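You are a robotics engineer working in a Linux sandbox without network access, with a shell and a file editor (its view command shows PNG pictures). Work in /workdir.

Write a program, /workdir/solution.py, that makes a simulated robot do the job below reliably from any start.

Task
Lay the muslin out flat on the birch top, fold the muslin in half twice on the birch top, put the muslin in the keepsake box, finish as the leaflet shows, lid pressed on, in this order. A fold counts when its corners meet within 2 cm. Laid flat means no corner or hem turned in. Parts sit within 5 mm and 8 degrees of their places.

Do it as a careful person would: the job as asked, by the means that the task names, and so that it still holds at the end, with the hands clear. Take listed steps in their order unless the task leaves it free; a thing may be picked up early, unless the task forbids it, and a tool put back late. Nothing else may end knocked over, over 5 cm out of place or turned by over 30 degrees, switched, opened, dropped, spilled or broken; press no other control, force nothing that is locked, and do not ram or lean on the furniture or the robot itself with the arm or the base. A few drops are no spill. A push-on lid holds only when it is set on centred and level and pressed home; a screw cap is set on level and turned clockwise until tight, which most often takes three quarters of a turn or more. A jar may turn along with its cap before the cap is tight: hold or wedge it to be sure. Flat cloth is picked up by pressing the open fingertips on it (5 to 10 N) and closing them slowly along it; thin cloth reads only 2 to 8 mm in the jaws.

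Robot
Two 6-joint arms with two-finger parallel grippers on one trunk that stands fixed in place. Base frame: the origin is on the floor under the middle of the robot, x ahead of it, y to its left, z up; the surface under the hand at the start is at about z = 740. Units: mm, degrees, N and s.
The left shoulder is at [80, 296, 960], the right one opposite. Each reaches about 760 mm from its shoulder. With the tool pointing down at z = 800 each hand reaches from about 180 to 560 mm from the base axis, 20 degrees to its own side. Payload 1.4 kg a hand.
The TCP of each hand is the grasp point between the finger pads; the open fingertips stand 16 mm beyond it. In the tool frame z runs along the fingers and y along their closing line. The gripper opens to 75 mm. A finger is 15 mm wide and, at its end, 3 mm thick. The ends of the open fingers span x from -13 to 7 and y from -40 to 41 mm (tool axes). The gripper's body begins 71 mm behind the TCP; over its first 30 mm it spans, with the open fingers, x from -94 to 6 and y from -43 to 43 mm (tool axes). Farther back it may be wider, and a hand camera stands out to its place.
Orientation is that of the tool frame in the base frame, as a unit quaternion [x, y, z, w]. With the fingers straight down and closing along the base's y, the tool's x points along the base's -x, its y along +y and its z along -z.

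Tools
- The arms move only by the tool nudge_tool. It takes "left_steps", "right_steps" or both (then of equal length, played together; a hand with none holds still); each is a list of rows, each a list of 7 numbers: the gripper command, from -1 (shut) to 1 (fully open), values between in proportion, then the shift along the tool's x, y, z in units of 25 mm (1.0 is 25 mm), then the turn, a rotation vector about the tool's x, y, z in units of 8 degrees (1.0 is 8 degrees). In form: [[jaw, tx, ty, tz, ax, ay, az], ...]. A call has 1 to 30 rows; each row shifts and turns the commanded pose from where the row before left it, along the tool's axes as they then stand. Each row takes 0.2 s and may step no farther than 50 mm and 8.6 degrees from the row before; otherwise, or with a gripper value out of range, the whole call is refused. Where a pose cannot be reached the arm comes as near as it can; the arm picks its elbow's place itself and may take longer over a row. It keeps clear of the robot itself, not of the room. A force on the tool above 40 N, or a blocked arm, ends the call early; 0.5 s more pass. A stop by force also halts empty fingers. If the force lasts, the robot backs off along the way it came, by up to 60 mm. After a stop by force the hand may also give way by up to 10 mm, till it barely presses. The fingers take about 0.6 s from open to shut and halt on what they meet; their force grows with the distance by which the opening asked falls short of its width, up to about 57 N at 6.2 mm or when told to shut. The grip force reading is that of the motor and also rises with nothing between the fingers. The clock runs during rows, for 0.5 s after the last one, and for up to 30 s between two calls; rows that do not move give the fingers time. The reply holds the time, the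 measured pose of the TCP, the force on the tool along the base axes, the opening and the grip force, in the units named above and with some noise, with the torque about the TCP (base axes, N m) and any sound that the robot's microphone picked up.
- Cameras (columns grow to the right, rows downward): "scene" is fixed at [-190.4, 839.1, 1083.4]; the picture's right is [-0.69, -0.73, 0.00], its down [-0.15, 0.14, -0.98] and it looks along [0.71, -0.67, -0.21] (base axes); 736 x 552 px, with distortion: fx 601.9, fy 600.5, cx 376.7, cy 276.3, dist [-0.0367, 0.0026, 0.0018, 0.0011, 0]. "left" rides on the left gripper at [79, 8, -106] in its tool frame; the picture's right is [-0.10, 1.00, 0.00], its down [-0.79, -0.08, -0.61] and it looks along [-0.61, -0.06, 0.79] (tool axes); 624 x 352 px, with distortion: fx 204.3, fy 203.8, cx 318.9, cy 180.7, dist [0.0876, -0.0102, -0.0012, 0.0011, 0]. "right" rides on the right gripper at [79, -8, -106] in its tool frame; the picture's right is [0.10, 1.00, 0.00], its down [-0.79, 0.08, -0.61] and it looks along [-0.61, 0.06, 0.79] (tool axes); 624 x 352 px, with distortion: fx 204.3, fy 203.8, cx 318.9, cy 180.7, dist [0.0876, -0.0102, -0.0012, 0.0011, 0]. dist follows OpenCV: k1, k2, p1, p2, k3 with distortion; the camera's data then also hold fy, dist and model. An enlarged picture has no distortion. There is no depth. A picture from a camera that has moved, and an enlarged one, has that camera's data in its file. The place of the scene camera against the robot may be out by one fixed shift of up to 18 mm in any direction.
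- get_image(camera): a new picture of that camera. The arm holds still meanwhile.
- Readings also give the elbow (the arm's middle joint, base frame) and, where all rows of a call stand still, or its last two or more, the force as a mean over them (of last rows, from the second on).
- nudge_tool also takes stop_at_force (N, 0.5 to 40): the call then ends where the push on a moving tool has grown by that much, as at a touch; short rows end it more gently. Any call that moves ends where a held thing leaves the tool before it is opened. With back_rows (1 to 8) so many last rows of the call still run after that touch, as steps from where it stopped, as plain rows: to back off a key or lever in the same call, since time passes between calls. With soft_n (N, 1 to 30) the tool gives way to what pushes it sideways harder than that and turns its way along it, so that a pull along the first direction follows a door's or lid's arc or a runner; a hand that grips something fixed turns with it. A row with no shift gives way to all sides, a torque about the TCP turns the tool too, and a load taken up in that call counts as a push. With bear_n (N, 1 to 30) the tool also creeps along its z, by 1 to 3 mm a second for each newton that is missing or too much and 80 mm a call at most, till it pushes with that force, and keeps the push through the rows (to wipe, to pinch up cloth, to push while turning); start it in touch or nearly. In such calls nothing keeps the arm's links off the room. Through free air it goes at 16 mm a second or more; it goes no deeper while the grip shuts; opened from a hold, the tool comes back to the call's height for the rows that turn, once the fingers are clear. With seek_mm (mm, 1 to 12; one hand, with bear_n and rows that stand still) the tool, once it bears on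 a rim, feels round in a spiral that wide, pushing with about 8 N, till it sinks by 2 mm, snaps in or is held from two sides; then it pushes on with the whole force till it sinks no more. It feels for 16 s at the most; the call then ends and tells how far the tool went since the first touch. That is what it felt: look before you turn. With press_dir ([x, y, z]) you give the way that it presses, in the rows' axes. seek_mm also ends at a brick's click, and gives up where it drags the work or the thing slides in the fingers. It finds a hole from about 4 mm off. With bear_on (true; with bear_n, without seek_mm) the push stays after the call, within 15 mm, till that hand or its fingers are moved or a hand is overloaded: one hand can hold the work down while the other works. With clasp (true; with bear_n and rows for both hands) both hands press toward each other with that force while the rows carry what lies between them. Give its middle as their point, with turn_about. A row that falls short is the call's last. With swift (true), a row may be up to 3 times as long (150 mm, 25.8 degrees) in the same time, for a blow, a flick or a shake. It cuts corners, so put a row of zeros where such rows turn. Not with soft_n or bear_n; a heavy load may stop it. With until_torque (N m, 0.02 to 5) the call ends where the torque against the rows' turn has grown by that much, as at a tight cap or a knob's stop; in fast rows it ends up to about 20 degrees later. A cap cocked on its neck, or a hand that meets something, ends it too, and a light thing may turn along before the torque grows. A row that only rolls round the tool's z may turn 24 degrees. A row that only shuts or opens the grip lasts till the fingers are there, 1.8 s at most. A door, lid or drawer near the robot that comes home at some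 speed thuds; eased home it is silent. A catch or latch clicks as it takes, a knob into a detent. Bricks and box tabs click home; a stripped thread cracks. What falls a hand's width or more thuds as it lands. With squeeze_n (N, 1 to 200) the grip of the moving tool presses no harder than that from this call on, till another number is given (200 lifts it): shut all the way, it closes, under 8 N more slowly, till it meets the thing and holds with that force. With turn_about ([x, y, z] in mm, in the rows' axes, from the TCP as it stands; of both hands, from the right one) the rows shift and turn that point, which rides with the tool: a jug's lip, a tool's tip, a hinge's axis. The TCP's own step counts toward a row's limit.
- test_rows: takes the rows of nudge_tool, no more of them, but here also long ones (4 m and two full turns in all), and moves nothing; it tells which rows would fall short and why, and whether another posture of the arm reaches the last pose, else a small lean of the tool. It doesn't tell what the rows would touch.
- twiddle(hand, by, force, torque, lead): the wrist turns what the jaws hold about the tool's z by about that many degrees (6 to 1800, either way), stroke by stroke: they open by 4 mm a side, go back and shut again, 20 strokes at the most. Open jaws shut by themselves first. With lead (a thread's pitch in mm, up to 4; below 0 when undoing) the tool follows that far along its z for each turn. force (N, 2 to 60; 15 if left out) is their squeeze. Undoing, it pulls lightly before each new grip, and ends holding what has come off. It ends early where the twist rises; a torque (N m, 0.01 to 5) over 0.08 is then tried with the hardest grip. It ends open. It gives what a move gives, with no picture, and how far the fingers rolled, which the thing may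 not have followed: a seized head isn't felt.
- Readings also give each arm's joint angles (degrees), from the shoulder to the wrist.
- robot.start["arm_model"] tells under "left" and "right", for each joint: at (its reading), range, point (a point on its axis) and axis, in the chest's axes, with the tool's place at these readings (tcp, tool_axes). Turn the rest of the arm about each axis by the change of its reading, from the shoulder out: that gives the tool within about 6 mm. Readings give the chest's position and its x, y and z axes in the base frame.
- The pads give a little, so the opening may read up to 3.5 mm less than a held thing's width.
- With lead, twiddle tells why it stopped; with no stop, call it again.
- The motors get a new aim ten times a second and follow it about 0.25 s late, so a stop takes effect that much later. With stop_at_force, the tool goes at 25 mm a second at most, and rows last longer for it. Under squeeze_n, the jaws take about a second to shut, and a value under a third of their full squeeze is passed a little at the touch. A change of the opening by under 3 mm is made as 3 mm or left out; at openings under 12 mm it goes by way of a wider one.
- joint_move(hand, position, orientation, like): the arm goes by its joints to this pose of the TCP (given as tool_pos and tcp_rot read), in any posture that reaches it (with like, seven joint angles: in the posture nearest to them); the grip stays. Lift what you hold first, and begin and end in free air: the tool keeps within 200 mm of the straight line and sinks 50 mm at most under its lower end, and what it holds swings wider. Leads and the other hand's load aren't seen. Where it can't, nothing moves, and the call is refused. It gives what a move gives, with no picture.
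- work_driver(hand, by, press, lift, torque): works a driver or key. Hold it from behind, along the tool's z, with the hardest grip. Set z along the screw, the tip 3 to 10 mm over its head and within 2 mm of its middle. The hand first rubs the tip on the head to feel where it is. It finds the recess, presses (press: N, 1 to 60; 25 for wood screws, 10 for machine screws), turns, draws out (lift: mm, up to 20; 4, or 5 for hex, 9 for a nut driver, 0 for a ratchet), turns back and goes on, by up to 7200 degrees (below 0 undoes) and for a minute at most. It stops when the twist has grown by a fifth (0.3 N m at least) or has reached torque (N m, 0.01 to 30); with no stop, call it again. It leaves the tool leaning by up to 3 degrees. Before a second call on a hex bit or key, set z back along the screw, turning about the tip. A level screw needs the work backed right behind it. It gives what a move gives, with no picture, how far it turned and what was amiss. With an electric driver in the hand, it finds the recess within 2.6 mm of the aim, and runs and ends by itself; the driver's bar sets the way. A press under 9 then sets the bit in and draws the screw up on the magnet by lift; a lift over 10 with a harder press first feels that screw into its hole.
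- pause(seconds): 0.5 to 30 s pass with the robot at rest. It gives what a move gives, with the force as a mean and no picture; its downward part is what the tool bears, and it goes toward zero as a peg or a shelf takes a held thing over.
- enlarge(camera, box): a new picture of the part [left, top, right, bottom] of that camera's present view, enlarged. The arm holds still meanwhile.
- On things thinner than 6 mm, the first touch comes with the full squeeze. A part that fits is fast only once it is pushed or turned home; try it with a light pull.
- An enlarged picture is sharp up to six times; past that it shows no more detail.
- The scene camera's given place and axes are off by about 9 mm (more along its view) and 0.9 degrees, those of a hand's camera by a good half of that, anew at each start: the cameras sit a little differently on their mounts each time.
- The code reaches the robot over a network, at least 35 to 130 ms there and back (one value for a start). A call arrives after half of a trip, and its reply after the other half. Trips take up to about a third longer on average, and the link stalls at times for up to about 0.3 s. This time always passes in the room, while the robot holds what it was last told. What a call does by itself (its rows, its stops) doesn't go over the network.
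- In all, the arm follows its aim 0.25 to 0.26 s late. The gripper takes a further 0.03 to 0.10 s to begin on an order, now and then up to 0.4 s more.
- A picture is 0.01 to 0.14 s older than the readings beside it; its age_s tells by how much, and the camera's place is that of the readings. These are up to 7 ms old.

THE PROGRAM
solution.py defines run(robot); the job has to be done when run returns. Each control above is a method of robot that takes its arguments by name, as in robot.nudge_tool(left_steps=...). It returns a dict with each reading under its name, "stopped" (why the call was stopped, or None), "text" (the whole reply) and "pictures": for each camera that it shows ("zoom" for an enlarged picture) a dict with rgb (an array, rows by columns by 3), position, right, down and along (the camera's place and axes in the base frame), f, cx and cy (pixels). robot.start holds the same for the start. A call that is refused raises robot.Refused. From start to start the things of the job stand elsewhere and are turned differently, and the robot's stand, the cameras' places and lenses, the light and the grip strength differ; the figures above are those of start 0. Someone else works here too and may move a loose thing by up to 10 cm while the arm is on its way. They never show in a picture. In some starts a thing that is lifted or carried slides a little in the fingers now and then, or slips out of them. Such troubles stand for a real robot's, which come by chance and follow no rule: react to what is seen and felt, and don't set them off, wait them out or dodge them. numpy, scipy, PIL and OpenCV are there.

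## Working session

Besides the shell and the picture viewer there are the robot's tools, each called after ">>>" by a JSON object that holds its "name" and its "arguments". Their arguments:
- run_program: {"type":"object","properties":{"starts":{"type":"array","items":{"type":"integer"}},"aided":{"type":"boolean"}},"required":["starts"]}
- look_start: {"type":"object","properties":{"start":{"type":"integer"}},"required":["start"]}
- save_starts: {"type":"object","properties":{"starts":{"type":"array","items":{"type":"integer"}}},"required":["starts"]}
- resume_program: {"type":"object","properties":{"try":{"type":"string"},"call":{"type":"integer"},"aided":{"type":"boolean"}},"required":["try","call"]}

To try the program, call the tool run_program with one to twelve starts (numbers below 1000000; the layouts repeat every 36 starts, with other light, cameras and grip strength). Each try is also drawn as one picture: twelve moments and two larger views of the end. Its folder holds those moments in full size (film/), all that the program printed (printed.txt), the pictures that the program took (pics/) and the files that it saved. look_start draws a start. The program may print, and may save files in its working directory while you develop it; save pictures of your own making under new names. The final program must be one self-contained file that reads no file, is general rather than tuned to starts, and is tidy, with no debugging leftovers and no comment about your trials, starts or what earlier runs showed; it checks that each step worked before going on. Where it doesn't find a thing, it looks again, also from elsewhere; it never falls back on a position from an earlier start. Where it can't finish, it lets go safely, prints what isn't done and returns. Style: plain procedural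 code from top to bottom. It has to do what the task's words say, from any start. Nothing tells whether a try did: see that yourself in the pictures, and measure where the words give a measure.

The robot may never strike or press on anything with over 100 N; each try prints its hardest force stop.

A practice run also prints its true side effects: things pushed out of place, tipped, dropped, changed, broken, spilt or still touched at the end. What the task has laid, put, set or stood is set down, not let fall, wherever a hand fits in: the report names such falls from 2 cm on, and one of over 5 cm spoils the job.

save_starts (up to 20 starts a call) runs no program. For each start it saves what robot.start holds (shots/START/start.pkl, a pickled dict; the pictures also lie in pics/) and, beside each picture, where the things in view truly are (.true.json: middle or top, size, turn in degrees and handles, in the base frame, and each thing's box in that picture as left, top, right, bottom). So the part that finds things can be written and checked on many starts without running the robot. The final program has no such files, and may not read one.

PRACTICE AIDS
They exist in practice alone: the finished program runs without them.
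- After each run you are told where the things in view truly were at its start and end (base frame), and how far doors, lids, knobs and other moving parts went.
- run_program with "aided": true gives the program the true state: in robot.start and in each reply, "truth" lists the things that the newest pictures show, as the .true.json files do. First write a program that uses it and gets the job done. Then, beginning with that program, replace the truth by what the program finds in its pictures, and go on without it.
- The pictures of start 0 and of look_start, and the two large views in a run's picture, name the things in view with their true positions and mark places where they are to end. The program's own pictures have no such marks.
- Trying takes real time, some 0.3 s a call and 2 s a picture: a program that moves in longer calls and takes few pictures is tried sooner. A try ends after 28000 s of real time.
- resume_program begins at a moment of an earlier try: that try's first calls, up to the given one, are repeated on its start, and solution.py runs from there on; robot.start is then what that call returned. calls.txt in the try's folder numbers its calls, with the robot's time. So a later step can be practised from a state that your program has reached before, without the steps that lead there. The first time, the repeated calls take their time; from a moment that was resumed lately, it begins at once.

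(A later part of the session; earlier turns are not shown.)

```bash
cd /workdir && cat src/p1_arm.py src/p6_job.py
```

```text
"""Lay out and fold the muslin, pack the keepsake box as the leaflet shows, and press its lid on.

Lengths are in mm and angles in degrees, in the base frame. A pose is (position, rotation matrix).
"""
import cv2
import numpy as np
from scipy.ndimage import map_coordinates
from scipy.spatial.transform import Rotation
from scipy.stats import theilslopes

HANDS = ('left', 'right')
SIDE = {'left': 1, 'right': -1}
X, Y, Z = np.eye(3)
TABLE = 740.
FINGERTIP = 16.
JOINT_RANGE = np.array([[-140, 140], [-88, 118], [16, 175], [-88, 88], [-88, 88], [-118, 118.]])
HAND_HULL = np.array([[79, 0, -106], [-94, -43, -71], [-94, 43, -71], [6, -43, -71], [6, 43, -71.]])
TRUNK_FRONT, TRUNK_TOP, TRUNK_SIDE = 190., 895., 505.

STATE = {}                                          # the robot and its newest readings
AIM = {}                                            # each hand's commanded pose, as the motors read
JAW = {}                                            # each hand's commanded opening
ERROR = {hand: np.zeros(15) for hand in HANDS}      # joint offsets, camera shift and turn, shoulder shift
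THINGS = {}                                         # the pose in which each thing was last seen


# ---------------------------------------------------------------- geometry

def turn(vector):
    return cv2.Rodrigues(np.radians(np.asarray(vector, float)))[0]


def turn_vector(rotation):
    return Rotation.from_matrix(rotation).as_rotvec(degrees=True)


def unit(vector):
    return vector / np.linalg.norm(vector)


def distance(a, b):
    return np.linalg.norm(np.asarray(a)[..., :2] - np.asarray(b)[..., :2], axis=-1)


def bearing(vector):
    return np.degrees(np.arctan2(vector[1], vector[0]))


def heading(yaw):
    return turn(yaw * Z)[:, 0]


def wrap(angle, period=360):
    return (angle + period / 2) % period - period / 2


def at_height(point, z):
    return np.array([point[0], point[1], z], float)


def placed(points, pose):
    return np.asarray(points) @ pose[1].T + pose[0]


def downward(yaw=0., pitch=0., roll=0.):
    """A tool that points down, faces along yaw, and has its fingertips swung forward by pitch."""
    return turn(yaw * Z) @ turn(-pitch * Y) @ turn(roll * X) @ np.diag([-1., 1., -1.])


# ---------------------------------------------------------------- kinematics

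def shoulder(hand):
    return np.array([60., 300. * SIDE[hand], 960.])


def azimuth(hand, point):
    return bearing(np.asarray(point)[:2] - shoulder(hand)[:2])


def tool_pose(hand, q):
    rotation = turn(q[0] * Z)
    position = shoulder(hand) + rotation @ [20, 0, 0]
    for angle, link in zip(q[1:4], ([0, 0, 264.2], [-59.8, 0, 245], [0, 0, 73.8])):
        rotation = rotation @ turn(angle * Y)
        position = position + rotation @ link
    rotation = rotation @ turn(q[4] * X) @ turn(q[5] * Z)
    return position + rotation @ [44.1, 0, 166.6], rotation


def joints(hand, pose):
    """The joint angles for a pose; beyond the arm's length, those of the stretched arm."""
    position, rotation = pose
    wrist = position - rotation @ [44.1, 0, 166.6] - shoulder(hand)
    swing = bearing(wrist)
    local = turn(-swing * Z) @ rotation
    side = np.degrees(np.arcsin(-local[1, 2]))
    pitch = np.degrees(np.arctan2(local[0, 2], local[2, 2])) % 360
    roll = bearing((turn(-side * X) @ turn(-pitch * Y) @ local)[:, 0])
    out = np.hypot(*wrist[:2]) - 20 - 73.8 * np.sin(np.radians(pitch))
    up = wrist[2] - 73.8 * np.cos(np.radians(pitch))
    bend = np.arccos(np.clip((out ** 2 + up ** 2 - 264.2 ** 2 - 252.2 ** 2) / (2 * 264.2 * 252.2), -1, 1))
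    upper = np.degrees(np.arctan2(out, up) - np.arctan2(252.2 * np.sin(bend), 264.2 + 252.2 * np.cos(bend)))
    elbow = np.degrees(bend) + 13.72
    return np.array([swing, upper, elbow, pitch - upper - elbow, side, roll])


def slack(q, error):
    """How far the joints truly stand from their readings: fixed offsets and the elbow's sag."""
    return error[:6] + [0, 0, .55 * np.sin(np.radians(q[1] + q[2] - 14)), 0, 0, 0]


def true_pose(hand, q, error=None):
    error = ERROR[hand] if error is None else error
    position, rotation = tool_pose(hand, q + slack(q, error))
    return position + error[12:], rotation


def read_joints(hand, pose):
    q = joints(hand, (pose[0] - ERROR[hand][12:], pose[1]))
    return q - slack(q, ERROR[hand])


def reachable(hand, pose, margin=3.):
    q, hull = read_joints(hand, pose), placed(HAND_HULL, pose)
    return bool(np.all(q > JOINT_RANGE[:, 0] + margin) and np.all(q < JOINT_RANGE[:, 1] - margin) and q[2] > 35
                and np.all((hull[:, 0] > TRUNK_FRONT + margin) | (hull[:, 2] > TRUNK_TOP) | (abs(hull[:, 1]) > TRUNK_SIDE)))


def leaning(hand, position, rotation):
    """That pose, leant as little as the arm needs to reach it, and drawn toward its resting pose if that is not enough."""
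    for part in np.arange(0, 1, .05):
        point, axes = between((np.asarray(position, float), rotation), rest_pose(hand), part)
        for lean in sorted(range(-24, 70, 2), key=abs):
            pose = point, turn(lean * heading(azimuth(hand, point) - 90)) @ axes
            if reachable(hand, pose):
                return pose
    return rest_pose(hand)


def pitched(hand, ends, yaw, least=0):
    """The pose with the fingers' ends at that point, closing level, and pitched as little as the arm needs."""
    for pitch in range(least, 50, 2):
        rotation = downward(yaw, pitch)
        pose = ends - rotation @ [0, 0, FINGERTIP], rotation
        if reachable(hand, pose, 5) and reachable(hand, (pose[0] + 25 * Z, rotation), 2):
            return pose
    return None


def raised(hand, pose, height):
    return leaning(hand, pose[0] + height * Z, pose[1])


# ---------------------------------------------------------------- motion

def reading(hand):
    reply = STATE['reply']
    return np.array(reply[hand + '_tool_pos'], float), Rotation.from_quat(reply[hand + '_tcp_rot']).as_matrix()


def where(hand):
    return true_pose(hand, joints(hand, reading(hand)))


def aimed(hand):
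    return true_pose(hand, joints(hand, AIM[hand]))


def opening(hand):
    return STATE['reply'][hand + '_gripper_width']


def step_count(a, b, step, spin=None):
    angle = np.linalg.norm(turn_vector(a[1].T @ b[1]))
    return max(1, int(np.ceil(max(np.linalg.norm(b[0] - a[0]) / step, angle / (spin or min(7.5, step / 4 + 2))))))


def between(a, b, part):
    return a[0] + (b[0] - a[0]) * part, a[1] @ turn(turn_vector(a[1].T @ b[1]) * part)


def route(hand, a, b, step=40., count=None):
    """Poses along the straight line from a to b; by way of the joints where that is out of reach."""
    count = count or step_count(a, b, step)
    path = [between(a, b, (i + 1) / count) for i in range(count)]
    if all(reachable(hand, pose, .5) for pose in path[:-1]):
        return path
    first, last = read_joints(hand, a), read_joints(hand, b)
    while True:
        path = [true_pose(hand, first + (last - first) * (i + 1) / count) for i in range(count)]
        if all(step_count(u, v, step) == 1 for u, v in zip([a] + path, path)):
            return path
        count += 1


def rows_for(paths, jaw):
    """The rows that take the hands along their paths; long steps are split, and AIM and JAW follow."""
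    rows = {hand: [] for hand in paths}
    JAW.update({} if jaw is None else dict.fromkeys(paths, float(jaw)))
    for i in range(max(len(path) for path in paths.values())):
        legs = {hand: (AIM[hand], tool_pose(hand, read_joints(hand, path[min(i, len(path) - 1)])))
                for hand, path in paths.items()}
        count = max(step_count(*leg, 48, 8.3) for leg in legs.values())
        for hand, leg in legs.items():
            for part in np.arange(1, count + 1) / count:
                (position, rotation), AIM[hand] = AIM[hand], between(*leg, part)
                step = np.r_[rotation.T @ (AIM[hand][0] - position) / 25, turn_vector(rotation.T @ AIM[hand][1]) / 8]
                rows[hand].append([JAW[hand] / 37.5 - 1] + np.round(step, 6).tolist())
    return rows


def send(rows, **options):
    """Has the hands run their rows, and listens for the lid. False if they were stopped on the way."""
    reply = STATE['reply'] = STATE['robot'].nudge_tool(**{hand + '_steps': rows[hand] for hand in rows}, **options)
    STATE['snapped'] = 'pop' not in reply['text'] and ('snap' in reply['text'] or STATE.get('snapped'))
    if not reply['stopped'] and 'as far as' not in reply['text']:
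        return True
    for hand in rows:
        AIM[hand] = reading(hand)
        if not reply['stopped']:
            renew_aim(hand)
    return False


def play(paths, jaw=None, rest=0, **options):
    """Runs the hands along paths of true poses. False if they were stopped on the way."""
    rows = rows_for({hand: path + path[-1:] * rest for hand, path in paths.items()}, jaw)
    return all(send({hand: rows[hand][first:first + 30] for hand in rows}, **options)
               for first in range(0, max(map(len, rows.values())), 30))


def renew_aim(hand):
    """Gives the robot the hand's aim outright, after rows that it could not follow to their end."""
    try:
        STATE['reply'] = STATE['robot'].joint_move(hand=hand, position=AIM[hand][0].tolist(),
                                                   orientation=Rotation.from_matrix(AIM[hand][1]).as_quat().tolist())
    except STATE['robot'].Refused:
        pass


def move(hand, *poses, step=40., jaw=None, rest=0, **options):
    path = [aimed(hand)]
    for pose in poses:
        path += route(hand, path[-1], pose, step)
    return play({hand: path[1:]}, jaw, rest, **options)


def shift(hand, offset, **options):
    position, rotation = aimed(hand)
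    return move(hand, leaning(hand, position + offset, rotation), **options)


def move_both(poses, step=40., jaw=None, rest=0, count=None, **options):
    count = count or max(step_count(aimed(hand), pose, step) for hand, pose in poses.items())
    paths = {hand: route(hand, aimed(hand), pose, step, count) for hand, pose in poses.items()}
    return play(paths, jaw, rest, **options)


def corrected(hand, pose, gain=.85):
    """The hand's aim, moved on by what the hand still lacks of that pose."""
    (position, rotation), aim = where(hand), aimed(hand)
    return aim[0] + gain * (pose[0] - position), turn(gain * turn_vector(pose[1] @ rotation.T)) @ aim[1]


def home_in(poses, tolerance=2.5, rounds=3):
    for _ in range(rounds):
        off = {hand: pose for hand, pose in poses.items() if np.linalg.norm(pose[0] - where(hand)[0]) > tolerance}
        if not off:
            return
        move_both({hand: corrected(hand, pose) for hand, pose in off.items()}, step=15)


def grip(hands, width):
    """Sets the fingers to that opening, with the arms at rest."""
    JAW.update(dict.fromkeys(hands, float(width)))
    send({hand: [[width / 37.5 - 1, 0, 0, 0, 0, 0, 0]] for hand in hands})


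def rest_pose(hand):
    return np.array([280., 300. * SIDE[hand], 980.]), downward()


def park(hand, **options):
    move(hand, leaning(hand, *rest_pose(hand)), **options)


# ---------------------------------------------------------------- the job

def slide_box(spot):
    """Draws the box along the table to that spot by its right wall."""
    for attempt in range(4):
        if not locate('left', 'box'):
            break
        position, rotation = THINGS['box'] = THINGS['box'][0], seat('lid')[1]
        if distance(position, spot) < 12 and abs(bearing(rotation[:, 0])) < 4:
            park('left')
            return
        far = distance(shoulder('left'), spot) > 450
        grasp = pitched('left', placed([-10, -102, 52], THINGS['box']), bearing(rotation[:, 0]), 12 * far)
        move('left', raised('left', grasp, 100), raised('left', grasp, 40), jaw=30)
        if lower('left', grasp) < 8:
            grip(['left'], 0)
            note_grasp('left', THINGS['box'])
            goal = hand_for((spot, np.eye(3)))
            move('left', corrected('left', goal, 1), step=15)
            home_in({'left': goal}, 3, 2)
            THINGS['box'] = upright((at_height(in_hand('left')[0], TABLE), in_hand('left')[1]))
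            grip(['left'], 30)
        lift(['left'], 60)
    raise RuntimeError('the box could not be moved')


def clear_lane():
    """Moves the lid to the right and the box to the left, which leaves room for the muslin between them."""
    home = STATE['home'][0]
    STATE['middle'] = np.array([max(home[0] - 25, 320), max(home[1] - 315, -20), TABLE])
    for name in ('tray', 'tin', 'brick'):
        if not locate('right', name):
            raise RuntimeError(f'the {name} was not found')
    x = max(home[0] - 65, 265)
    y = max([home[1] - 560] + [THINGS[name][0][1] + 148 for name in ('tin', 'brick') if THINGS[name][0][0] < x + 146])
    bring('lid', np.array([x, y, TABLE + 5]))
    tray_end = placed([[x, y, 0] for x in (-28, 28) for y in (-100, 100)], THINGS['tray'])[:, 1].max()
    STATE['lane'] = np.array([max(home[0] - 105, 255), max(home[1] - 225, tray_end + 170), TABLE])
    slide_box(home + [160, 245, 0])


def stowed():
    """Whether the muslin is seen to lie within the box."""
    views = [look('left', placed([-20, 0, 10], THINGS['box']), yaw, 190) for yaw in (-25, 15)]
    edge = muslin_outline(views, THINGS['box'][0])
    return edge is not None and np.all(over('box', edge, 8))


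def pack_muslin():
    """Lays the muslin flat, folds it twice and puts it in the box. A step that spoils it sends it back to the start."""
    for _ in range(3):
        edge = flatten()
        fold_once(edge)
        edge = see_muslin()[1]
        for _ in range(3):
            if folded(edge, 1):
                fold_again(edge)
                edge = see_muslin()[1]
        for _ in range(3):
            if folded(edge, 2):
                if stow_muslin(edge) and stowed():
                    return
                edge = see_muslin()[1]
    raise RuntimeError('the muslin could not be folded and put in the box')


def withdraw():
    """Sets down whatever a hand holds, and takes both hands clear."""
    for hand in HANDS:
        if JAW[hand] == 0 and opening(hand) > 8:
            lower(hand, (at_height(where(hand)[0], TABLE + FINGERTIP), where(hand)[1]))
        grip([hand], 75)
        lift([hand], 100)
        park(hand)


def run(robot):
    to_do = ['muslin', 'tray', 'tin', 'brick', 'lid']
    begin(robot)
    try:
        calibrate()
        STATE['home'] = THINGS['box']
        clear_lane()
        pack_muslin()
        to_do.remove('muslin')
        park('right')
        slide_box(STATE['home'][0])
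        while to_do:
            put_in_place(to_do[0])
            to_do.pop(0)
        print('Done: the muslin is folded, the box is packed and its lid is pressed on.')
    except (RuntimeError, robot.Refused) as trouble:
        print(f'Stopped, because {trouble}. Not in place: {", ".join(to_do) or "the box"}.')
        withdraw()
```

```bash
cd /workdir && ls runs | tail -14; for s in 0 1 2 3 6 8 21 35; do echo "=== $s"; grep -hE "STATE|UNCURL|MEET|ERR|took|ends|!!|hung|laid" runs/124_start$s/out.txt | cut -c1-220; done
```

```text
123_start21
123_start6
124_start0
124_start1
124_start10
124_start15
124_start2
124_start21
124_start3
124_start33
124_start35
124_start5
124_start6
124_start8
=== 0
[163 t205]    STATE 3:-2,6,4(8) 2:-6,3,8(-2) 0:2,-3,1(4) 1:7,1,1(8)
[177 t218]    UNCURL left 3 open 0.3 ends z 1.2 corner in -1 up 5
[181 t223]    STATE 3:1,2,10(5) 2:-6,5,8(-0) 0:2,-4,1(3) 1:6,3,1(8)
[205 t259]    STATE 0:3,7,1(10) 1:6,0,14(5) 3:4,2,1(7) 2:-4,2,4(-2)
[218 t271]    UNCURL left 0 open 0.0 ends z 1.1 corner in -2 up -1
[233 t285]    UNCURL right 1 open 1.2 ends z 1.4 corner in -2 up 12
[243 t299]    STATE 0:3,4,1(9) 1:4,2,13(5) 3:3,0,1(7) 2:-6,2,4(-1)
[266 t330]    STATE 3:-2,1,4(1) 2:4,1,13(5) 0:1,1,9(2) 1:2,0,1(1)
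[279 t343]    UNCURL right 2 open 0.0 ends z -0.1 corner in -4 up 0
[283 t348]    STATE 3:0,2,4(3) 2:1,5,8(4) 0:1,4,9(3) 1:1,0,1(2)
[300 t371] MEET once [271. 272.  10.   8. 273. 274.]
[333 t421] MEET watch [273. 275.  11.   7. 270. 272.]
[351 t434]    took 1.9 [ 0.1 -0.1  6.6] (65, np.float64(20.25014040322955), 10, -50)
[351 t434] took muslin (332,554,16) (421,304,1) (415,300,1) (323,557,6) 0.5 764.0 {}
[361 t442]    ends [265.7 525.4 740. ] [356.9 280.5 740. ] length 277.7091243020459 seen lap 14.92779256564167 lap [ 0.1 36.6  0. ] start [271.  511.4 740. ] final [345.  315.1 764.3] yaw 20.25014040322955
[367 t451] MEET watch [ 8. 13. 11.  7. 17. 20.]
[367 t451] MEET twice [ 8. 13. 11.  7. 17. 20.]
[367 t451] ERR twice [[3, 3, -2], [0, -5, -2], [-7, -6, -2], [3, 8, 8]]
[392 t483] MEET watch [ 9. 15. 16.  7. 25. 30.]
[417 t514] MEET watch [11. 17. 24.  8. 35. 41.]
[438 t544] MEET watch [18. 21. 25.  6. 42. 45.]
[453 t563] MEET watch [15. 19. 28.  6. 42. 46.]
[471 t576]    took 2.8 [-1.9 -3.2 10.9] (55, np.float64(27.09202575683595), 10, -50)
[471 t576] took muslin (251,528,36) (262,533,33) (269,532,30) (227,515,32) 0.26 776.0 {}
[472 t578] hung muslin (292,445,290) (302,452,287) (306,454,283) (266,434,286) 0.09 1030.0 {}
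[475 t585] laid muslin (489,621,77) (496,630,75) (502,633,71) (470,602,70) 0.24 817.0 {}
[484 t594] MEET stowed [ 9.  9. 24.  2. 33. 33.]
=== 1
[146 t195]   !! nudge_tool ['stopped in row 8 (right hand): the held thing left the tool; the commanded pose is now the measured one'] ['shake_out', 'g', 'pinch', 'close_slowly', 'send'] ('left', array([-26.4,  71.8,  44
[185 t256]    STATE 0:5,6,11(8) 1:12,6,15(9) 3:15,14,25(17) 2:0,1,9(1)
[198 t268]    UNCURL left 0 open 0.0 ends z 1.0 corner in 3 up -1
[213 t283]    UNCURL right 1 open 0.9 ends z 2.3 corner in -1 up 7
[223 t296]    STATE 0:0,5,3(3) 1:6,2,12(6) 3:15,13,25(19) 2:-2,2,9(2)
[270 t375]    STATE 0:5,3,15(2) 1:10,2,13(7) 3:1,6,17(5) 2:0,2,2(5)
[283 t388]    UNCURL right 1 open 1.2 ends z 1.8 corner in -1 up 9
[293 t401]    STATE 0:1,2,16(1) 1:10,-1,10(7) 3:0,7,17(5) 2:0,2,3(5)
[308 t424] MEET once [276. 363. 233. 260. 368. 263.]
[308 t424]    STATE 0:3,2,16(1) 1:12,4,10(12) 3:0,5,16(4) 2:1,3,2(5)
[325 t453] MEET once [276. 272.  25.  24. 273. 268.]
[358 t504] MEET watch [273. 270.  34.  24. 272. 268.]
[378 t527] MEET watch [263. 260.  28.  23. 275. 271.]
[396 t541]    took 2.1 [-2.8 -2.7  8.5] (65, np.float64(21.34837026476174), 10, -50)
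[396 t541] took muslin (304,535,-20) (410,305,1) (430,318,1) (320,559,18) 0.47 766.0 {}
[405 t548]    ends [271.4 533.3 740. ] [366.3 291.  740. ] length 279.4537499465416 seen lap 20.668932789956724 lap [-2.8 45.2  0. ] start [276.3 513.  740. ] final [347.2 331.5 764.1] yaw 21.34837026476174
[411 t558] MEET watch [32. 40. 25. 25. 12. 18.]
[411 t558] MEET twice [32. 40. 25. 25. 12. 18.]
[411 t558] ERR twice [[-10, 6, 20], [-7, -5, -10], [17, -1, -9], [0, 0, -2]]
[436 t590] MEET watch [38. 31. 21. 26. 21. 13.]
[461 t623] MEET watch [54. 38. 34. 28. 23. 11.]
[481 t652] MEET watch [62. 50. 40. 24. 25. 12.]
[500 t675] MEET watch [57. 42. 35. 27. 25. 12.]
[519 t689]    took 2.7 [-1.4 -1.4 10.3] (55, np.float64(28.948402404785156), 10, -50)
[519 t689] took muslin (241,511,34) (285,525,16) (260,530,29) (262,523,25) 0.25 774.0 {}
[520 t692] hung muslin (297,424,253) (312,461,263) (295,452,285) (295,450,275) 0.09 1025.0 {}
[523 t699] laid muslin (481,574,58) (500,620,50) (479,611,68) (483,607,60) 0.23 808.0 {}
[532 t708] MEET stowed [52. 42. 33. 27. 23. 13.]
=== 2
[150 t175]   !! nudge_tool ['stopped in row 7 (left hand): the held thing left the tool; the commanded pose is now the measured one'] ['shake_out', 'g', 'pinch', 'close_slowly', 'send'] ('left', array([-26.4,  23.1, 140.
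[164 t197]    STATE 3:5,6,3(7) 2:15,-24,1(-4) 0:7,2,2(10) 1:8,0,1(10)
[177 t209]    UNCURL left 3 open 0.0 ends z 0.9 corner in 0 up -1
[181 t215]    STATE 3:3,1,1(5) 2:8,-20,1(-6) 0:5,0,2(8) 1:5,3,1(10)
[204 t255]    STATE 0:1,-1,2(4) 1:11,-1,16(9) 3:-1,1,10(2) 2:-4,2,3(1)
[218 t268]    UNCURL right 1 open 0.0 ends z 0.4 corner in -2 up -0
[222 t274]    STATE 0:2,0,2(4) 1:2,0,10(4) 3:-1,2,10(4) 2:-5,2,3(0)
[239 t301] MEET once [276. 276.  14.   3. 272. 272.]
[272 t350] MEET watch [275. 274.  16.   3. 276. 275.]
[292 t365]    took 2.0 [0.4 1.6 6.1] (65, np.float64(19.746260926063115), 10, -50)
[292 t365] took muslin (325,557,9) (422,300,1) (424,302,3) (333,557,13) 0.49 760.0 {}
[301 t372]    ends [266.6 532.9 740. ] [357.8 280.1 740. ] length 277.0046225533239 seen lap 19.82475747902966 lap [ 0.4 32.7  0. ] start [273.6 514.4 740. ] final [348.2 310.7 763.1] yaw 19.746260926063115
[307 t381] MEET watch [9. 8. 6. 3. 7. 4.]
[307 t381] MEET twice [9. 8. 6. 3. 7. 4.]
[307 t381] ERR twice [[-2, 3, 4], [-1, -3, -2], [1, -2, -2], [2, 2, 0]]
[334 t414] MEET watch [26. 25. 17.  3. 10.  8.]
[359 t446] MEET watch [38. 35. 23.  4. 15. 12.]
[380 t476] MEET watch [46. 41. 24.  6. 23. 17.]
[400 t490]    took 2.9 [-2.1 -3.1  9.6] (55, np.float64(19.43215179443358), 10, -50)
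[400 t490] took muslin (223,521,32) (277,518,18) (258,533,33) (245,531,35) 0.26 775.0 {}
[401 t492] hung muslin (250,432,287) (297,450,263) (286,447,289) (272,442,290) 0.08 1030.0 {}
[404 t499] laid muslin (463,596,70) (505,626,53) (487,624,75) (477,613,74) 0.23 815.0 {}
[413 t508] MEET stowed [38. 36. 22.  2. 16. 14.]
=== 3
[188 t252]    STATE 3:-3,5,7(4) 2:14,3,12(9) 0:-8,4,3(2) 1:-2,-2,3(2)
[201 t265]    UNCURL right 2 open 1.3 ends z 1.9 corner in 1 up 4
[210 t278]    STATE 3:-3,7,6(3) 2:7,3,9(10) 0:-7,6,3(4) 1:-6,-3,3(1)
[232 t318]    STATE 0:7,6,12(1) 1:4,0,15(4) 3:1,7,13(6) 2:3,3,1(9)
[245 t330]    UNCURL right 1 open 1.0 ends z 4.1 corner in 0 up 10
[255 t344]    STATE 0:6,7,12(1) 1:6,-2,9(6) 3:-1,8,13(5) 2:4,1,1(8)
[279 t377]    STATE 3:-6,10,6(1) 2:3,0,13(2) 0:-3,3,1(3) 1:1,-1,1(5)
[296 t406] MEET once [274. 277.  16.  32. 263. 265.]
[329 t457] MEET watch [270. 273.  17.  31. 260. 262.]
[348 t471]    took 2.0 [ 0.5 -0.3  7.7] (65, np.float64(21.39888927485583), 10, -50)
[348 t471] took muslin (327,559,3) (428,304,1) (399,292,1) (323,546,-1) 0.48 762.0 {}
[357 t478]    ends [265.4 529.  740. ] [367.7 281.9 740. ] length 274.84713144263526 seen lap 17.21669854890225 lap [ 0.5 31.6  0. ] start [272.2 513.1 740. ] final [357.8 311.  764.3] yaw 21.39888927485583
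[363 t488] MEET watch [14. 41. 14. 31. 24. 43.]
[363 t488] MEET twice [14. 41. 14. 31. 24. 43.]
[363 t488] ERR twice [[13, 0, 4], [4, -7, -4], [-27, -7, -4], [10, 14, 4]]
[388 t520] MEET watch [16. 45. 24. 32. 36. 56.]
[413 t552] MEET watch [19. 47. 35. 32. 51. 70.]
[436 t584] MEET watch [24. 48. 37. 29. 57. 73.]
[452 t604] MEET watch [25. 48. 38. 29. 59. 74.]
[469 t625] MEET watch [25. 46. 41. 24. 62. 75.]
[489 t640]    took 2.6 [-3.6 -4.9 13.1] (55, np.float64(28.761001586914062), 10, -50)
[489 t640] took muslin (247,527,39) (274,522,21) (280,529,-3) (218,500,35) 0.25 779.0 {}
[490 t643] hung muslin (287,444,297) (304,457,273) (311,475,264) (257,421,285) 0.09 1037.0 {}
[493 t650] laid muslin (480,620,83) (501,633,61) (498,650,42) (460,588,69) 0.22 823.0 {}
[502 t659] MEET stowed [29. 44. 39. 17. 60. 72.]
=== 6
[162 t202]    STATE 0:3,4,8(6) 1:10,2,15(8) 3:1,-1,6(2) 2:4,-2,7(3)
[175 t214]    UNCURL left 0 open 0.0 ends z 0.8 corner in 23 up 3
[189 t228]    UNCURL right 1 open 1.7 ends z 4.6 corner in 0 up 9
[199 t242]    STATE 0:2,6,2(7) 1:3,1,9(4) 3:-1,-2,6(1) 2:2,-1,6(4)
[216 t270] MEET once [271. 272.   9.   8. 271. 272.]
[249 t321] MEET watch [273. 274.   9.   9. 273. 274.]
[265 t341] MEET watch [271. 272.   9.   8. 273. 274.]
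[283 t360]    took 2.8 [-2.1 -0.5  8. ] (65, np.float64(21.34485259709372), 10, -50)
[283 t360] took muslin (322,560,9) (427,310,1) (429,312,10) (331,565,16) 0.48 764.0 {}
[293 t368]    ends [269.  530.9 740. ] [364.3 291.  740. ] length 277.8260622272396 seen lap 16.17804000087746 lap [-2.1 38.6  0. ] start [272.9 515.1 740. ] final [348.7 326.1 763.7] yaw 21.34485259709372
[299 t378] MEET watch [14. 12.  9.  2.  8.  6.]
[299 t378] MEET twice [14. 12.  9.  2.  8.  6.]
[299 t378] ERR twice [[-2, 8, 3], [-1, -5, -3], [0, -4, -1], [3, 1, 0]]
[326 t412] MEET watch [19. 18. 11.  3.  9.  7.]
[353 t446] MEET watch [46. 44. 36.  4. 11.  8.]
[378 t476] MEET watch [50. 48. 39.  4. 12.  9.]
[401 t510] MEET watch [62. 50. 42. 23. 25.  9.]
[419 t523]    took 2.8 [-2.9 -2.3 12.5] (55, np.float64(22.9188995361328), 10, -50)
[419 t523] took muslin (209,508,29) (265,514,19) (253,531,36) (244,527,38) 0.26 778.0 {}
[420 t526] hung muslin (235,424,290) (284,446,271) (280,445,298) (272,439,298) 0.09 1038.0 {}
[423 t533] laid muslin (465,597,68) (508,632,56) (496,635,79) (491,627,80) 0.23 820.0 {}
[432 t542] MEET stowed [47. 41. 38. 22. 21.  5.]
=== 8
[157 t200]    STATE 3:10,1,6(9) 2:4,5,1(9) 0:-2,-2,1(3) 1:5,3,1(8)
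[170 t211]    UNCURL left 3 open 1.6 ends z 2.1 corner in 0 up -2
[190 t232]    UNCURL right 2 open 0.0 ends z 2.4 corner in -6 up -1
[194 t238]    STATE 3:14,6,1(14) 2:1,4,1(6) 0:0,-3,1(3) 1:2,3,1(7)
[217 t274]    STATE 0:5,3,7(9) 1:15,3,12(11) 3:8,5,15(10) 2:6,4,13(6)
[230 t285]    UNCURL left 0 open 0.0 ends z 1.9 corner in -3 up -2
[244 t298]    UNCURL right 1 open 1.4 ends z 4.8 corner in -1 up 9
[254 t311]    STATE 0:-1,1,4(2) 1:8,2,11(8) 3:9,3,15(11) 2:3,1,12(3)
[276 t345]    STATE 3:-6,16,4(7) 2:0,2,1(6) 0:0,-1,1(3) 1:1,1,1(5)
[288 t356]    UNCURL left 3 open 0.5 ends z 2.2 corner in 0 up 3
[303 t370]    UNCURL right 2 open 0.0 ends z 2.2 corner in -8 up -2
[307 t375]    STATE 3:1,11,6(8) 2:-2,1,1(2) 0:0,-3,1(3) 1:-1,1,1(3)
[324 t403] MEET once [275. 278.  18.   6. 261. 264.]
[358 t453] MEET watch [276. 280.  12.   5. 266. 269.]
[376 t473] MEET watch [276. 279.  12.   5. 265. 268.]
[394 t486]    took 2.0 [-2.7 -1.6 11. ] (65, np.float64(20.299400749906027), 10, -50)
[394 t486] took muslin (329,565,18) (423,311,3) (420,307,5) (324,556,4) 0.48 768.0 {}
[403 t493]    ends [268.6 532.1 740. ] [358.9 289.4 740. ] length 277.19713216156885 seen lap 19.944524146813823 lap [-2.7 45.2  0. ] start [273.  512.4 740. ] final [341.6 330.8 763.8] yaw 20.299400749906027
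[409 t502] MEET watch [14. 12. 20.  6. 27. 29.]
[409 t502] MEET twice [14. 12. 20.  6. 27. 29.]
[409 t502] ERR twice [[-5, -1, 4], [4, -7, -5], [-1, -9, -4], [2, 18, 6]]
[434 t532] MEET watch [16. 16. 28.  8. 38. 42.]
[460 t564] MEET watch [16. 22. 36.  8. 49. 56.]
[480 t592] MEET watch [20. 25. 38.  8. 55. 61.]
[499 t605]    took 2.7 [-1.5 -2.5 12.1] (55, np.float64(20.422851562499986), 10, -50)
[499 t605] took muslin (252,528,34) (263,538,34) (270,536,31) (225,510,29) 0.26 774.0 {}
[500 t608] hung muslin (279,446,293) (289,454,297) (295,455,292) (251,428,281) 0.1 1037.0 {}
[503 t614] laid muslin (474,610,76) (478,622,79) (484,625,75) (460,581,65) 0.23 819.0 {}
[512 t623] MEET stowed [18. 21. 35.  3. 50. 53.]
=== 21
[150 t188]   !! nudge_tool ['stopped in row 8 (left hand): the held thing left the tool; the commanded pose is now the measured one'] ['shake_out', 'g', 'pinch', 'close_slowly', 'send'] ('left', array([-15.8,  67.8,  52.
[180 t237]    STATE 3:-2,8,2(4) 2:-4,-1,3(-2) 0:1,-2,1(3) 1:0,1,1(5)
[197 t264] MEET once [274. 279.  13.   7. 262. 267.]
[230 t317] MEET watch [274. 281.  10.   9. 265. 272.]
[247 t338] MEET watch [274. 280.  10.   9. 264. 270.]
[267 t354]    took 2.2 [-2.4 -0.4  9.1] (65, np.float64(20.716259297762505), 10, -50)
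[267 t354] took muslin (324,563,26) (427,314,2) (424,305,2) (324,557,10) 0.48 766.0 {}
[276 t362]    ends [271.3 531.5 740. ] [361.9 289.7 740. ] length 276.7608470907801 seen lap 17.252767800917 lap [-2.4 40.   0. ] start [275.1 514.5 740. ] final [345.4 324.9 763.7] yaw 20.716259297762505
[282 t372] MEET watch [14. 10. 18.  8. 19. 23.]
[282 t372] MEET twice [14. 10. 18.  8. 19. 23.]
[282 t372] ERR twice [[-6, -3, 0], [6, -1, -4], [2, -8, -4], [-2, 12, 8]]
[309 t406] MEET watch [10.  7. 23.  9. 21. 28.]
[334 t440] MEET watch [ 8. 15. 33.  8. 40. 48.]
[356 t467] MEET watch [12. 20. 32.  8. 44. 52.]
[377 t499] MEET watch [12. 21. 35.  9. 47. 56.]
[397 t515]    took 2.8 [ 0.2 -1.4 11.6] (55, np.float64(22.07685089111328), 10, -50)
[397 t515] took muslin (246,532,35) (256,537,35) (276,533,27) (211,512,30) 0.26 775.0 {}
[398 t518] hung muslin (279,442,291) (289,448,292) (305,453,278) (243,428,283) 0.09 1032.0 {}
[401 t525] laid muslin (472,614,73) (478,624,75) (495,632,63) (448,585,62) 0.23 815.0 {}
[410 t534] MEET stowed [13. 18. 36.  5. 49. 54.]
=== 35
[68 t81]   !! nudge_tool ['stopped in row 4 (right hand): the held thing left the tool; the commanded pose is now the measured one'] ['set_down', 'carry', 'move', '<genexpr>', 'send'] ('right', array([ 13.6,  17.2, 120.7
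[217 t269]    STATE 1:5,17,15(13) 2:1,1,3(5) 0:-1,-1,6(-0) 3:-1,-1,7(-3)
[231 t283]    UNCURL left 1 open 1.2 ends z 1.1 corner in 0 up 5
[250 t302]    UNCURL right 2 open 0.0 ends z 1.2 corner in -5 up -0
[254 t308]    STATE 1:1,6,10(5) 2:3,2,2(6) 0:0,1,5(2) 3:-3,1,7(0)
[271 t336] MEET once [  9. 275. 269. 272. 266.  11.]
[304 t386] MEET watch [  9. 278. 271. 273. 267.  11.]
[323 t400]    took 2.1 [0.5 0.6 6.8] (65, np.float64(18.280685882070085), 10, -50)
[323 t400] took muslin (335,555,0) (331,550,0) (417,293,1) (419,300,9) 0.5 760.0 {}
[333 t408]    ends [269.2 528.8 740. ] [352.1 273.  740. ] length 276.9990902618424 seen lap 15.562075957679166 lap [ 0.5 29.7  0. ] start [274.6 514.2 740. ] final [344.1 300.3 764. ] yaw 18.280685882070085
[339 t417] MEET watch [15.  7.  4. 17. 14.  7.]
[339 t417] MEET twice [15.  7.  4. 17. 14.  7.]
[339 t417] ERR twice [[4, -2, -2], [-3, 6, 9], [-2, -4, -5], [2, 1, -3]]
[364 t449] MEET watch [18.  8.  4. 23. 18.  6.]
[389 t481] MEET watch [24. 10.  4. 31. 25.  6.]
[413 t514] MEET watch [23. 11.  5. 32. 25.  7.]
[429 t533] MEET watch [23. 14.  5. 35. 27.  9.]
[448 t547]    took 3.0 [-1.4 -1.6  8.8] (55, np.float64(23.76234436035155), 10, -50)
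[448 t547] took muslin (257,532,33) (244,520,29) (263,530,28) (260,531,30) 0.25 773.0 {}
[449 t550] hung muslin (291,447,286) (276,441,280) (295,451,282) (293,449,284) 0.08 1026.0 {}
[452 t556] laid muslin (483,616,75) (474,603,68) (486,620,70) (484,618,73) 0.23 815.0 {}
[461 t566] MEET stowed [20.  5.  3. 25. 23.  3.]
```

```bash
cd /workdir && for s in 5 10 15 33; do echo "=== $s"; grep -hE "STATE|UNCURL|MEET|ERR|took|ends|!!|hung|laid|off |dragged|Error|Trace" runs/124_start$s/out.txt | cut -c1-200 | head -70; tail -3 runs/124_start$s/printed.txt | cut -c1-200; done; cat dev/dbg.py | head -120
```

```text
=== 5
[384 t554]   !! nudge_tool ['right hand out of reach, approached as far as the arm can: row 2 (row 2: the arm would meet the other arm; short by 4.0 mm and 0.0 degrees)'] ['shake_out', 'lay', 'let_go'
[422 t604]   !! nudge_tool ['stopped in row 3 (left hand): the held thing left the tool; the commanded pose is now the measured one'] ['shake_out', 'g', 'pinch', 'close_slowly', 'send'] ('left', array
=== 10
[64 t76]   !! nudge_tool ['stopped in row 5 (right hand): the held thing left the tool; the commanded pose is now the measured one'] ['set_down', 'carry', 'move', '<genexpr>', 'send'] ('right', array(
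=== 15
[156 t193]   !! nudge_tool ['left hand out of reach, approached as far as the arm can: row 2 (row 2: the arm would meet the other arm; short by 12.0 mm and 0.0 degrees)'] ['shake_out', 'lay', 'let_go'
[161 t198]    STATE 3:20,15,1(18) 2:14,-33,9(-4) 0:12,5,11(13) 1:7,-2,5(7)
[174 t210]    UNCURL left 3 open 1.7 ends z 0.5 corner in -4 up -1
[183 t222]    STATE 3:31,16,1(27) 2:1,1,3(6) 0:5,2,12(7) 1:1,-1,5(4)
[205 t257]    STATE 0:4,4,1(5) 1:8,6,8(9) 3:25,16,22(27) 2:-4,-1,8(1)
[219 t270]    UNCURL left 0 open 0.0 ends z -0.8 corner in 21 up 2
[233 t283]    UNCURL right 1 open 0.0 ends z 1.5 corner in -7 up -2
[237 t288]    STATE 0:6,2,1(7) 1:4,4,6(8) 3:24,14,21(27) 2:-6,0,8(2)
[308 t399]    STATE 0:18,4,14(11) 3:-1,5,2(7) 1:31,30,1(27) 2:-3,3,1(4)
[313 t407]   !! nudge_tool ["left hand out of reach, approached as far as the arm can: row 2 (row 2: the arm would meet the robot's body; short by 4.0 mm and 0.0 degrees)"] ['uncurl', 'press_down', 'm
[316 t410]   !! nudge_tool ["left hand out of reach, approached as far as the arm can: row 2 (row 2: the arm would meet the robot's body; short by 4.0 mm and 0.0 degrees)"] ['uncurl', 'press_down', 'm
[323 t414]    UNCURL left 0 open 1.2 ends z 10.6 corner in 1 up 2
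[342 t433]    UNCURL right 3 open 0.0 ends z 0.1 corner in 21 up 3
[346 t439]    STATE 0:10,3,13(7) 3:0,4,2(6) 1:32,28,1(29) 2:-3,1,1(5)
[370 t476]    STATE 1:37,32,14(31) 2:5,-2,13(3) 0:1,2,1(5) 3:0,3,12(5)
[383 t488]    UNCURL left 1 open 1.7 ends z 0.4 corner in -0 up 13
[392 t500]    STATE 1:25,32,19(28) 2:7,-2,14(5) 0:1,2,1(5) 3:-2,4,13(7)
[413 t534]    STATE 0:12,0,8(1) 3:-20,21,8(1) 1:22,23,1(22) 2:0,-2,1(5)
[434 t572]    STATE 1:27,24,16(25) 2:7,-3,14(3) 0:1,2,1(6) 3:1,7,16(9)
[447 t585]    UNCURL left 1 open 1.7 ends z 1.2 corner in -0 up 15
[457 t598]    STATE 1:14,11,10(16) 2:6,-2,14(4) 0:1,-1,1(5) 3:-2,9,16(10)
[479 t633]    STATE 0:16,2,16(11) 3:0,10,1(11) 1:16,21,0(18) 2:-1,-1,1(5)
[496 t660] MEET once [ 22. 280. 271. 258. 249.   9.]
[497 t663]    off [ -42.5 -339.9   25.2] [139.3 280.9]
[516 t692]   !! nudge_tool ['stopped in row 4 (left hand): the force on the tool passed its limit at 40 N (the readings are from after the stop); the commanded pose is now the measured one'] ['<genexp
[518 t696]   !! nudge_tool ['stopped in row 3 (left hand): the force on the tool passed its limit at 40 N (the readings are from after the stop); the commanded pose is now the measured one'] ['<genexp
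[520 t701]   !! nudge_tool ['stopped in row 5 (left hand): the force on the tool passed its limit at 40 N (the readings are from after the stop); the commanded pose is now the measured one'] ['<genexp
[522 t707]   !! nudge_tool ['stopped in row 5 (left hand): the force on the tool passed its limit at 40 N (the readings are from after the stop); the commanded pose is now the measured one'] ['<genexp
[527 t725]    dragged -80 8 25 [-4.3  6.1 -5.5] [ 1.4  1.2 -0.2] slopes [-0.1 -0.1  0.8  0.6  1.3  2.1  1.5  0.7  0.  -1.  -0.9 -0.8 -0.4 -1.1 -1.1 -0.4 -0.6  0.3 -0.5  0.9  1.5  1.5  0.7]
[532 t731] MEET watch [ 11. 256. 246. 245. 234.  10.]
[532 t731]    off [-1.  -4.9  6.6] [162.7 252.9]
[552 t745]    took 0.0 [-0.   1.9  5.5] (65, np.float64(18.780160609281737), 10, -50)
[552 t745] took muslin (274,533,1) (277,522,2) (360,292,1) (355,301,1) 0.44 767.0 {}
[559 t754] MEET watch [ 11. 256. 246. 245. 234.  10.]
[559 t754]    off [ 0.  -5.1  6.5] [164.  252.9]
[572 t768]   !! nudge_tool ['stopped in row 4 (left hand): the force on the tool passed its limit at 41 N (the readings are from after the stop); the commanded pose is now the measured one'] ['<genexp
[574 t771]   !! nudge_tool ['stopped in row 3 (left hand): the force on the tool passed its limit at 41 N (the readings are from after the stop); the commanded pose is now the measured one'] ['<genexp
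[575 t774]    dragged -70 8 7 [-2.5  3.2 -4.7] [1.1 1.7 0.2] slopes [-0.5 -0.9 -1.2 -1.1 -1.6]
[580 t780] MEET watch [ 12. 273. 262. 262. 251.  11.]
[580 t780]    off [-0.4 -8.5  7.3] [158.5 269.4]
[593 t793]   !! nudge_tool ['stopped in row 2 (left hand): the force on the tool passed its limit at 41 N (the readings are from after the stop); the commanded pose is now the measured one'] ['<genexp
[595 t796]   !! nudge_tool ['stopped in row 3 (left hand): the force on the tool passed its limit at 44 N (the readings are from after the stop); the commanded pose is now the measured one'] ['<genexp
[596 t800]    dragged -70 8 7 [-0.4 -0.1 -4.2] [-0.1  1.   0.1] slopes [-0.5 -0.8 -1.2 -1.7]
[601 t806] MEET watch [ 12. 273. 263. 264. 254.  11.]
[601 t806]    off [ 3.  -3.1  6.4] [154.9 269.5]
[621 t820]    took 1.7 [-0.1 -0.   7.6] (65, np.float64(18.418239774446388), 10, -50)
[621 t820] took muslin (271,554,-1) (273,543,4) (365,296,1) (361,306,1) 0.46 770.0 {}
[630 t827]    ends [225.3 526.8 740. ] [300.2 282.1 740. ] length 277.6487164022876 seen lap 9.228873662385856 lap [-0.1 43.   0. ] start [228.1 518.  740. ] final [285.9 324.  763.4] yaw 18.418239774
[636 t836] MEET watch [10. 41. 35. 40. 33. 10.]
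[636 t836] MEET twice [10. 41. 35. 40. 33. 10.]
[636 t836] ERR twice [[-7, 9, 16], [-8, 15, 8], [8, -17, -12], [7, -7, -12]]
[636 t836]    off [   4.2 -301.6  150.9] [156.2 141.5]
[645 t846]   !! nudge_tool ['stopped in row 1 (left hand): the force on the tool passed its limit at 40 N (the readings are from after the stop); the commanded pose is now the measured one'] ['drag_mu
[647 t850]   !! nudge_tool ['stopped in row 2 (left hand): the force on the tool passed its limit at 41 N (the readings are from after the stop); the commanded pose is now the measured one'] ['<genexp
[649 t852]   !! nudge_tool ['stopped in row 4 (left hand): the force on the tool passed its limit at 40 N (the readings are from after the stop); the commanded pose is now the measured one'] ['<genexp
[651 t856]   !! nudge_tool ['stopped in row 5 (left hand): the force on the tool passed its limit at 41 N (the readings are from after the stop); the commanded pose is now the measured one'] ['<genexp
[653 t860]   !! nudge_tool ['stopped in row 5 (left hand): the force on the tool passed its limit at 41 N (the readings are from after the stop); the commanded pose is now the measured one'] ['<genexp
[655 t864]   !! nudge_tool ['stopped in row 7 (left hand): the force on the tool passed its limit at 42 N (the readings are from after the stop); the commanded pose is now the measured one'] ['<genexp
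[657 t869]   !! nudge_tool ['stopped in row 7 (left hand): the force on the tool passed its limit at 41 N (the readings are from after the stop); the commanded pose is now the measured one'] ['<genexp
[658 t874]    dragged -100 8 70 [-22.2  17.3  -1.2] [ 5.6  6.1 -0.2] slopes [-0.5 -0.9 -1.1 -0.5 -0.8  0.1 -0.3  0.6  0.8  1.7  2.4  2.3  2.1]
[663 t880] MEET watch [22. 53. 47. 43. 38.  7.]
[663 t880]    off [  67.7 -231.1   95.3] [146.3 145.2]
[675 t893]   !! nudge_tool ['stopped in row 2 (left hand): the force on the tool passed its limit at 42 N (the readings are from after the stop); the commanded pose is now the measured one'] ['<genexp
[676 t894]   !! nudge_tool ['stopped in row 7 (left hand): the force on the tool passed its limit at 40 N (the readings are from after the stop); the commanded pose is now the measured one'] ['<genexp
[678 t898]   !! nudge_tool ['stopped in row 3 (left hand): the force on the tool passed its limit at 40 N (the readings are from after the stop); the commanded pose is now the measured one'] ['<genexp
[680 t901]   !! nudge_tool ['stopped in row 6 (left hand): the force on the tool passed its limit at 43 N (the readings are from after the stop); the commanded pose is now the measured one'] ['<genexp
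[682 t905]   !! nudge_tool ['stopped in row 6 (left hand): the force on the tool passed its limit at 41 N (the readings are from after the stop); the commanded pose is now the measured one'] ['<genexp
[684 t910]   !! nudge_tool ['stopped in row 7 (left hand): the force on the tool passed its limit at 43 N (the readings are from after the stop); the commanded pose is now the measured one'] ['<genexp
[686 t915]   !! nudge_tool ['stopped in row 8 (left hand): the force on the tool passed its limit at 41 N (the readings are from after the stop); the commanded pose is now the measured one'] ['<genexp
[687 t920]    dragged -100 8 70 [-22.7  16.9  -1.5] [ 5.1  6.1 -0.2] slopes [-0.6 -1.1 -1.4 -1.1 -1.3 -0.2 -0.4  0.6  1.1  1.9  2.8  2.2  1.6]
=== 33
[148 t183]   !! nudge_tool ['stopped in row 2 (left hand): the held thing left the tool; the commanded pose is now the measured one'] ['shake_out', 'g', 'pinch', 'close_slowly', 'send'] ('left', array
[217 t288]   !! nudge_tool ['stopped in row 3 (left hand): the held thing left the tool; the commanded pose is now the measured one'] ['shake_out', 'g', 'pinch', 'close_slowly', 'send'] ('left', array
[259 t354]    STATE 1:7,14,13(10) 2:-14,9,1(0) 0:10,4,2(15) 3:8,7,18(10)
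[273 t367]    UNCURL left 1 open 0.0 ends z 0.6 corner in 18 up 9
[277 t373]    STATE 1:4,13,11(11) 2:-14,9,1(1) 0:10,2,2(15) 3:7,7,18(9)
[300 t404]    STATE 0:3,10,11(8) 3:4,0,1(4) 1:5,3,1(9) 2:-4,1,10(0)
[313 t417]    UNCURL left 0 open 0.0 ends z 0.2 corner in 28 up 10
[327 t430]    UNCURL right 3 open 0.0 ends z 0.3 corner in -1 up -0
[331 t436]    STATE 0:4,7,12(8) 3:3,-2,1(3) 1:3,1,1(8) 2:-2,2,9(4)
[348 t466] MEET once [  4. 274. 271. 270. 267.   4.]
[349 t469]    off [  12.6 -350.4   26.3] [139.  279.3]
[375 t508]    dragged -80 -20 26 [-2.1  0.5  1.5] [0.2 0.2 0.5] slopes [-0.1 -0.   0.6  0.1 -0.2 -0.3  0.  -0.4 -0.2 -0.3 -0.3 -0.4  0.  -0.3 -0.3 -0.2 -0.3 -0.3 -0.3 -0.2]
[380 t514] MEET watch [  2. 272. 270. 269. 267.   4.]
[380 t514] MEET twice [  2. 272. 270. 269. 267.   4.]


# ================= development layer
import pickle, time, traceback
np.set_printoptions(precision=1, suppress=True, linewidth=220)
DBG = {'views': [], 'calls': 0, 'truth': {}, 'marks': {}}
def say(*a):
    if 'out' not in DBG: DBG['out'] = open('out.txt', 'w')
    print(f"[{DBG['calls']} t{STATE['reply']['time_s']:.0f}]", *a, file=DBG['out'], flush=True)
def callers(): return [f.name for f in traceback.extract_stack() if f.name not in ('<module>', 'run', 'main', 'call', 'callers', 'as_view', 'picture', '<listcomp>', 'play')][-5:]
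class Proxy:
    def __init__(self, robot): self.robot = robot; self.start = robot.start; self.Refused = robot.Refused; self.note(robot.start)
    def note(self, r):
        if 'truth' in r: DBG['truth'].update({t['name']: t for t in r['truth']})
    def __getattr__(self, name):
        def call(**k):
            try: r = getattr(self.robot, name)(**k)
            except self.Refused as e: say('  REFUSED', name, str(e)[:200], callers()); raise
            DBG['calls'] += 1; self.note(r)
            if name in ('nudge_tool', 'joint_move', 'pause'):
                odd = [l[:230] for l in r['text'].split('\n') if not l.startswith(('left_', 'right_', 'chest', 'time_s', 'truth', 'head', 'stops so far')) and 'joints allow' not in l]
                if odd: say('  !!', name, odd, callers(), *[(h, joints(h, AIM[h]), np.array(r[h + '_joint angles'])) for h in HANDS if h + '_steps' in k])
            return r
        return call
_as_view = as_view
def as_view(hand, shot):
    v = _as_view(hand, shot)
    DBG['views'].append(dict({k: w for k, w in v.items() if k != 'rgb'}, png=cv2.imencode('.png', shot['rgb'])[1], gain=BALANCE[hand], call=DBG['calls'],
        tag=callers(), truth=dict(DBG['truth']), things=dict(THINGS), jaw=JAW.get(hand), t=STATE['reply']['time_s']))
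    return v
def muslin(tag=''):
    m = DBG['truth'].get('muslin', {})
    say(tag, 'muslin', ' '.join(f'({c[0]:.0f},{c[1]:.0f},{c[2] - 740:.0f})' for c in m.get('own_corners', [])), m.get('lies_open'), m.get('top_z'), {k: v for k, v in m.items() if 'fold' in k})
    return np.array(m.get('own_corners'))
def state(hand, tag=''):
    r = STATE['reply']; say(' ', tag, hand, where(hand)[0], 'aim', aimed(hand)[0], 'F', r.get(hand + '_mean force', r[hand + '_wrist_force']), 'w', opening(hand), r[hand + '_grip_force'])
def mark(name):
    DBG['marks'][name] = pickle.dumps(dict(call=DBG['calls'], AIM=AIM, JAW=JAW, ERROR=ERROR, THINGS=THINGS, BALANCE=BALANCE, MOUNT=MOUNT, STATE={k: v for k, v in STATE.items() if k not in ('robot', 'reply')})); say('MARK', name)
def restore(robot, blob):
    d = pickle.loads(blob); STATE.update(robot=robot, reply=robot.start)
    for k in ('AIM', 'JAW', 'ERROR', 'THINGS', 'BALANCE', 'MOUNT', 'STATE'): globals()[k].update(d[k])
_run = run
def run(robot):
    t = time.time()
    try: main(Proxy(robot))
    except Exception: say(traceback.format_exc()); print('EXC', traceback.format_exc().split('\n')[-2])
    finally:
        say('end; real', round(time.time() - t))
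        pickle.dump(dict(views=DBG['views'], error=ERROR, things=THINGS, mount=MOUNT, marks=DBG['marks'], state={k: v for k, v in STATE.items() if k not in ('robot', 'reply')}, extra=DBG.get('extra')), open('log.pkl', 'wb'))
```

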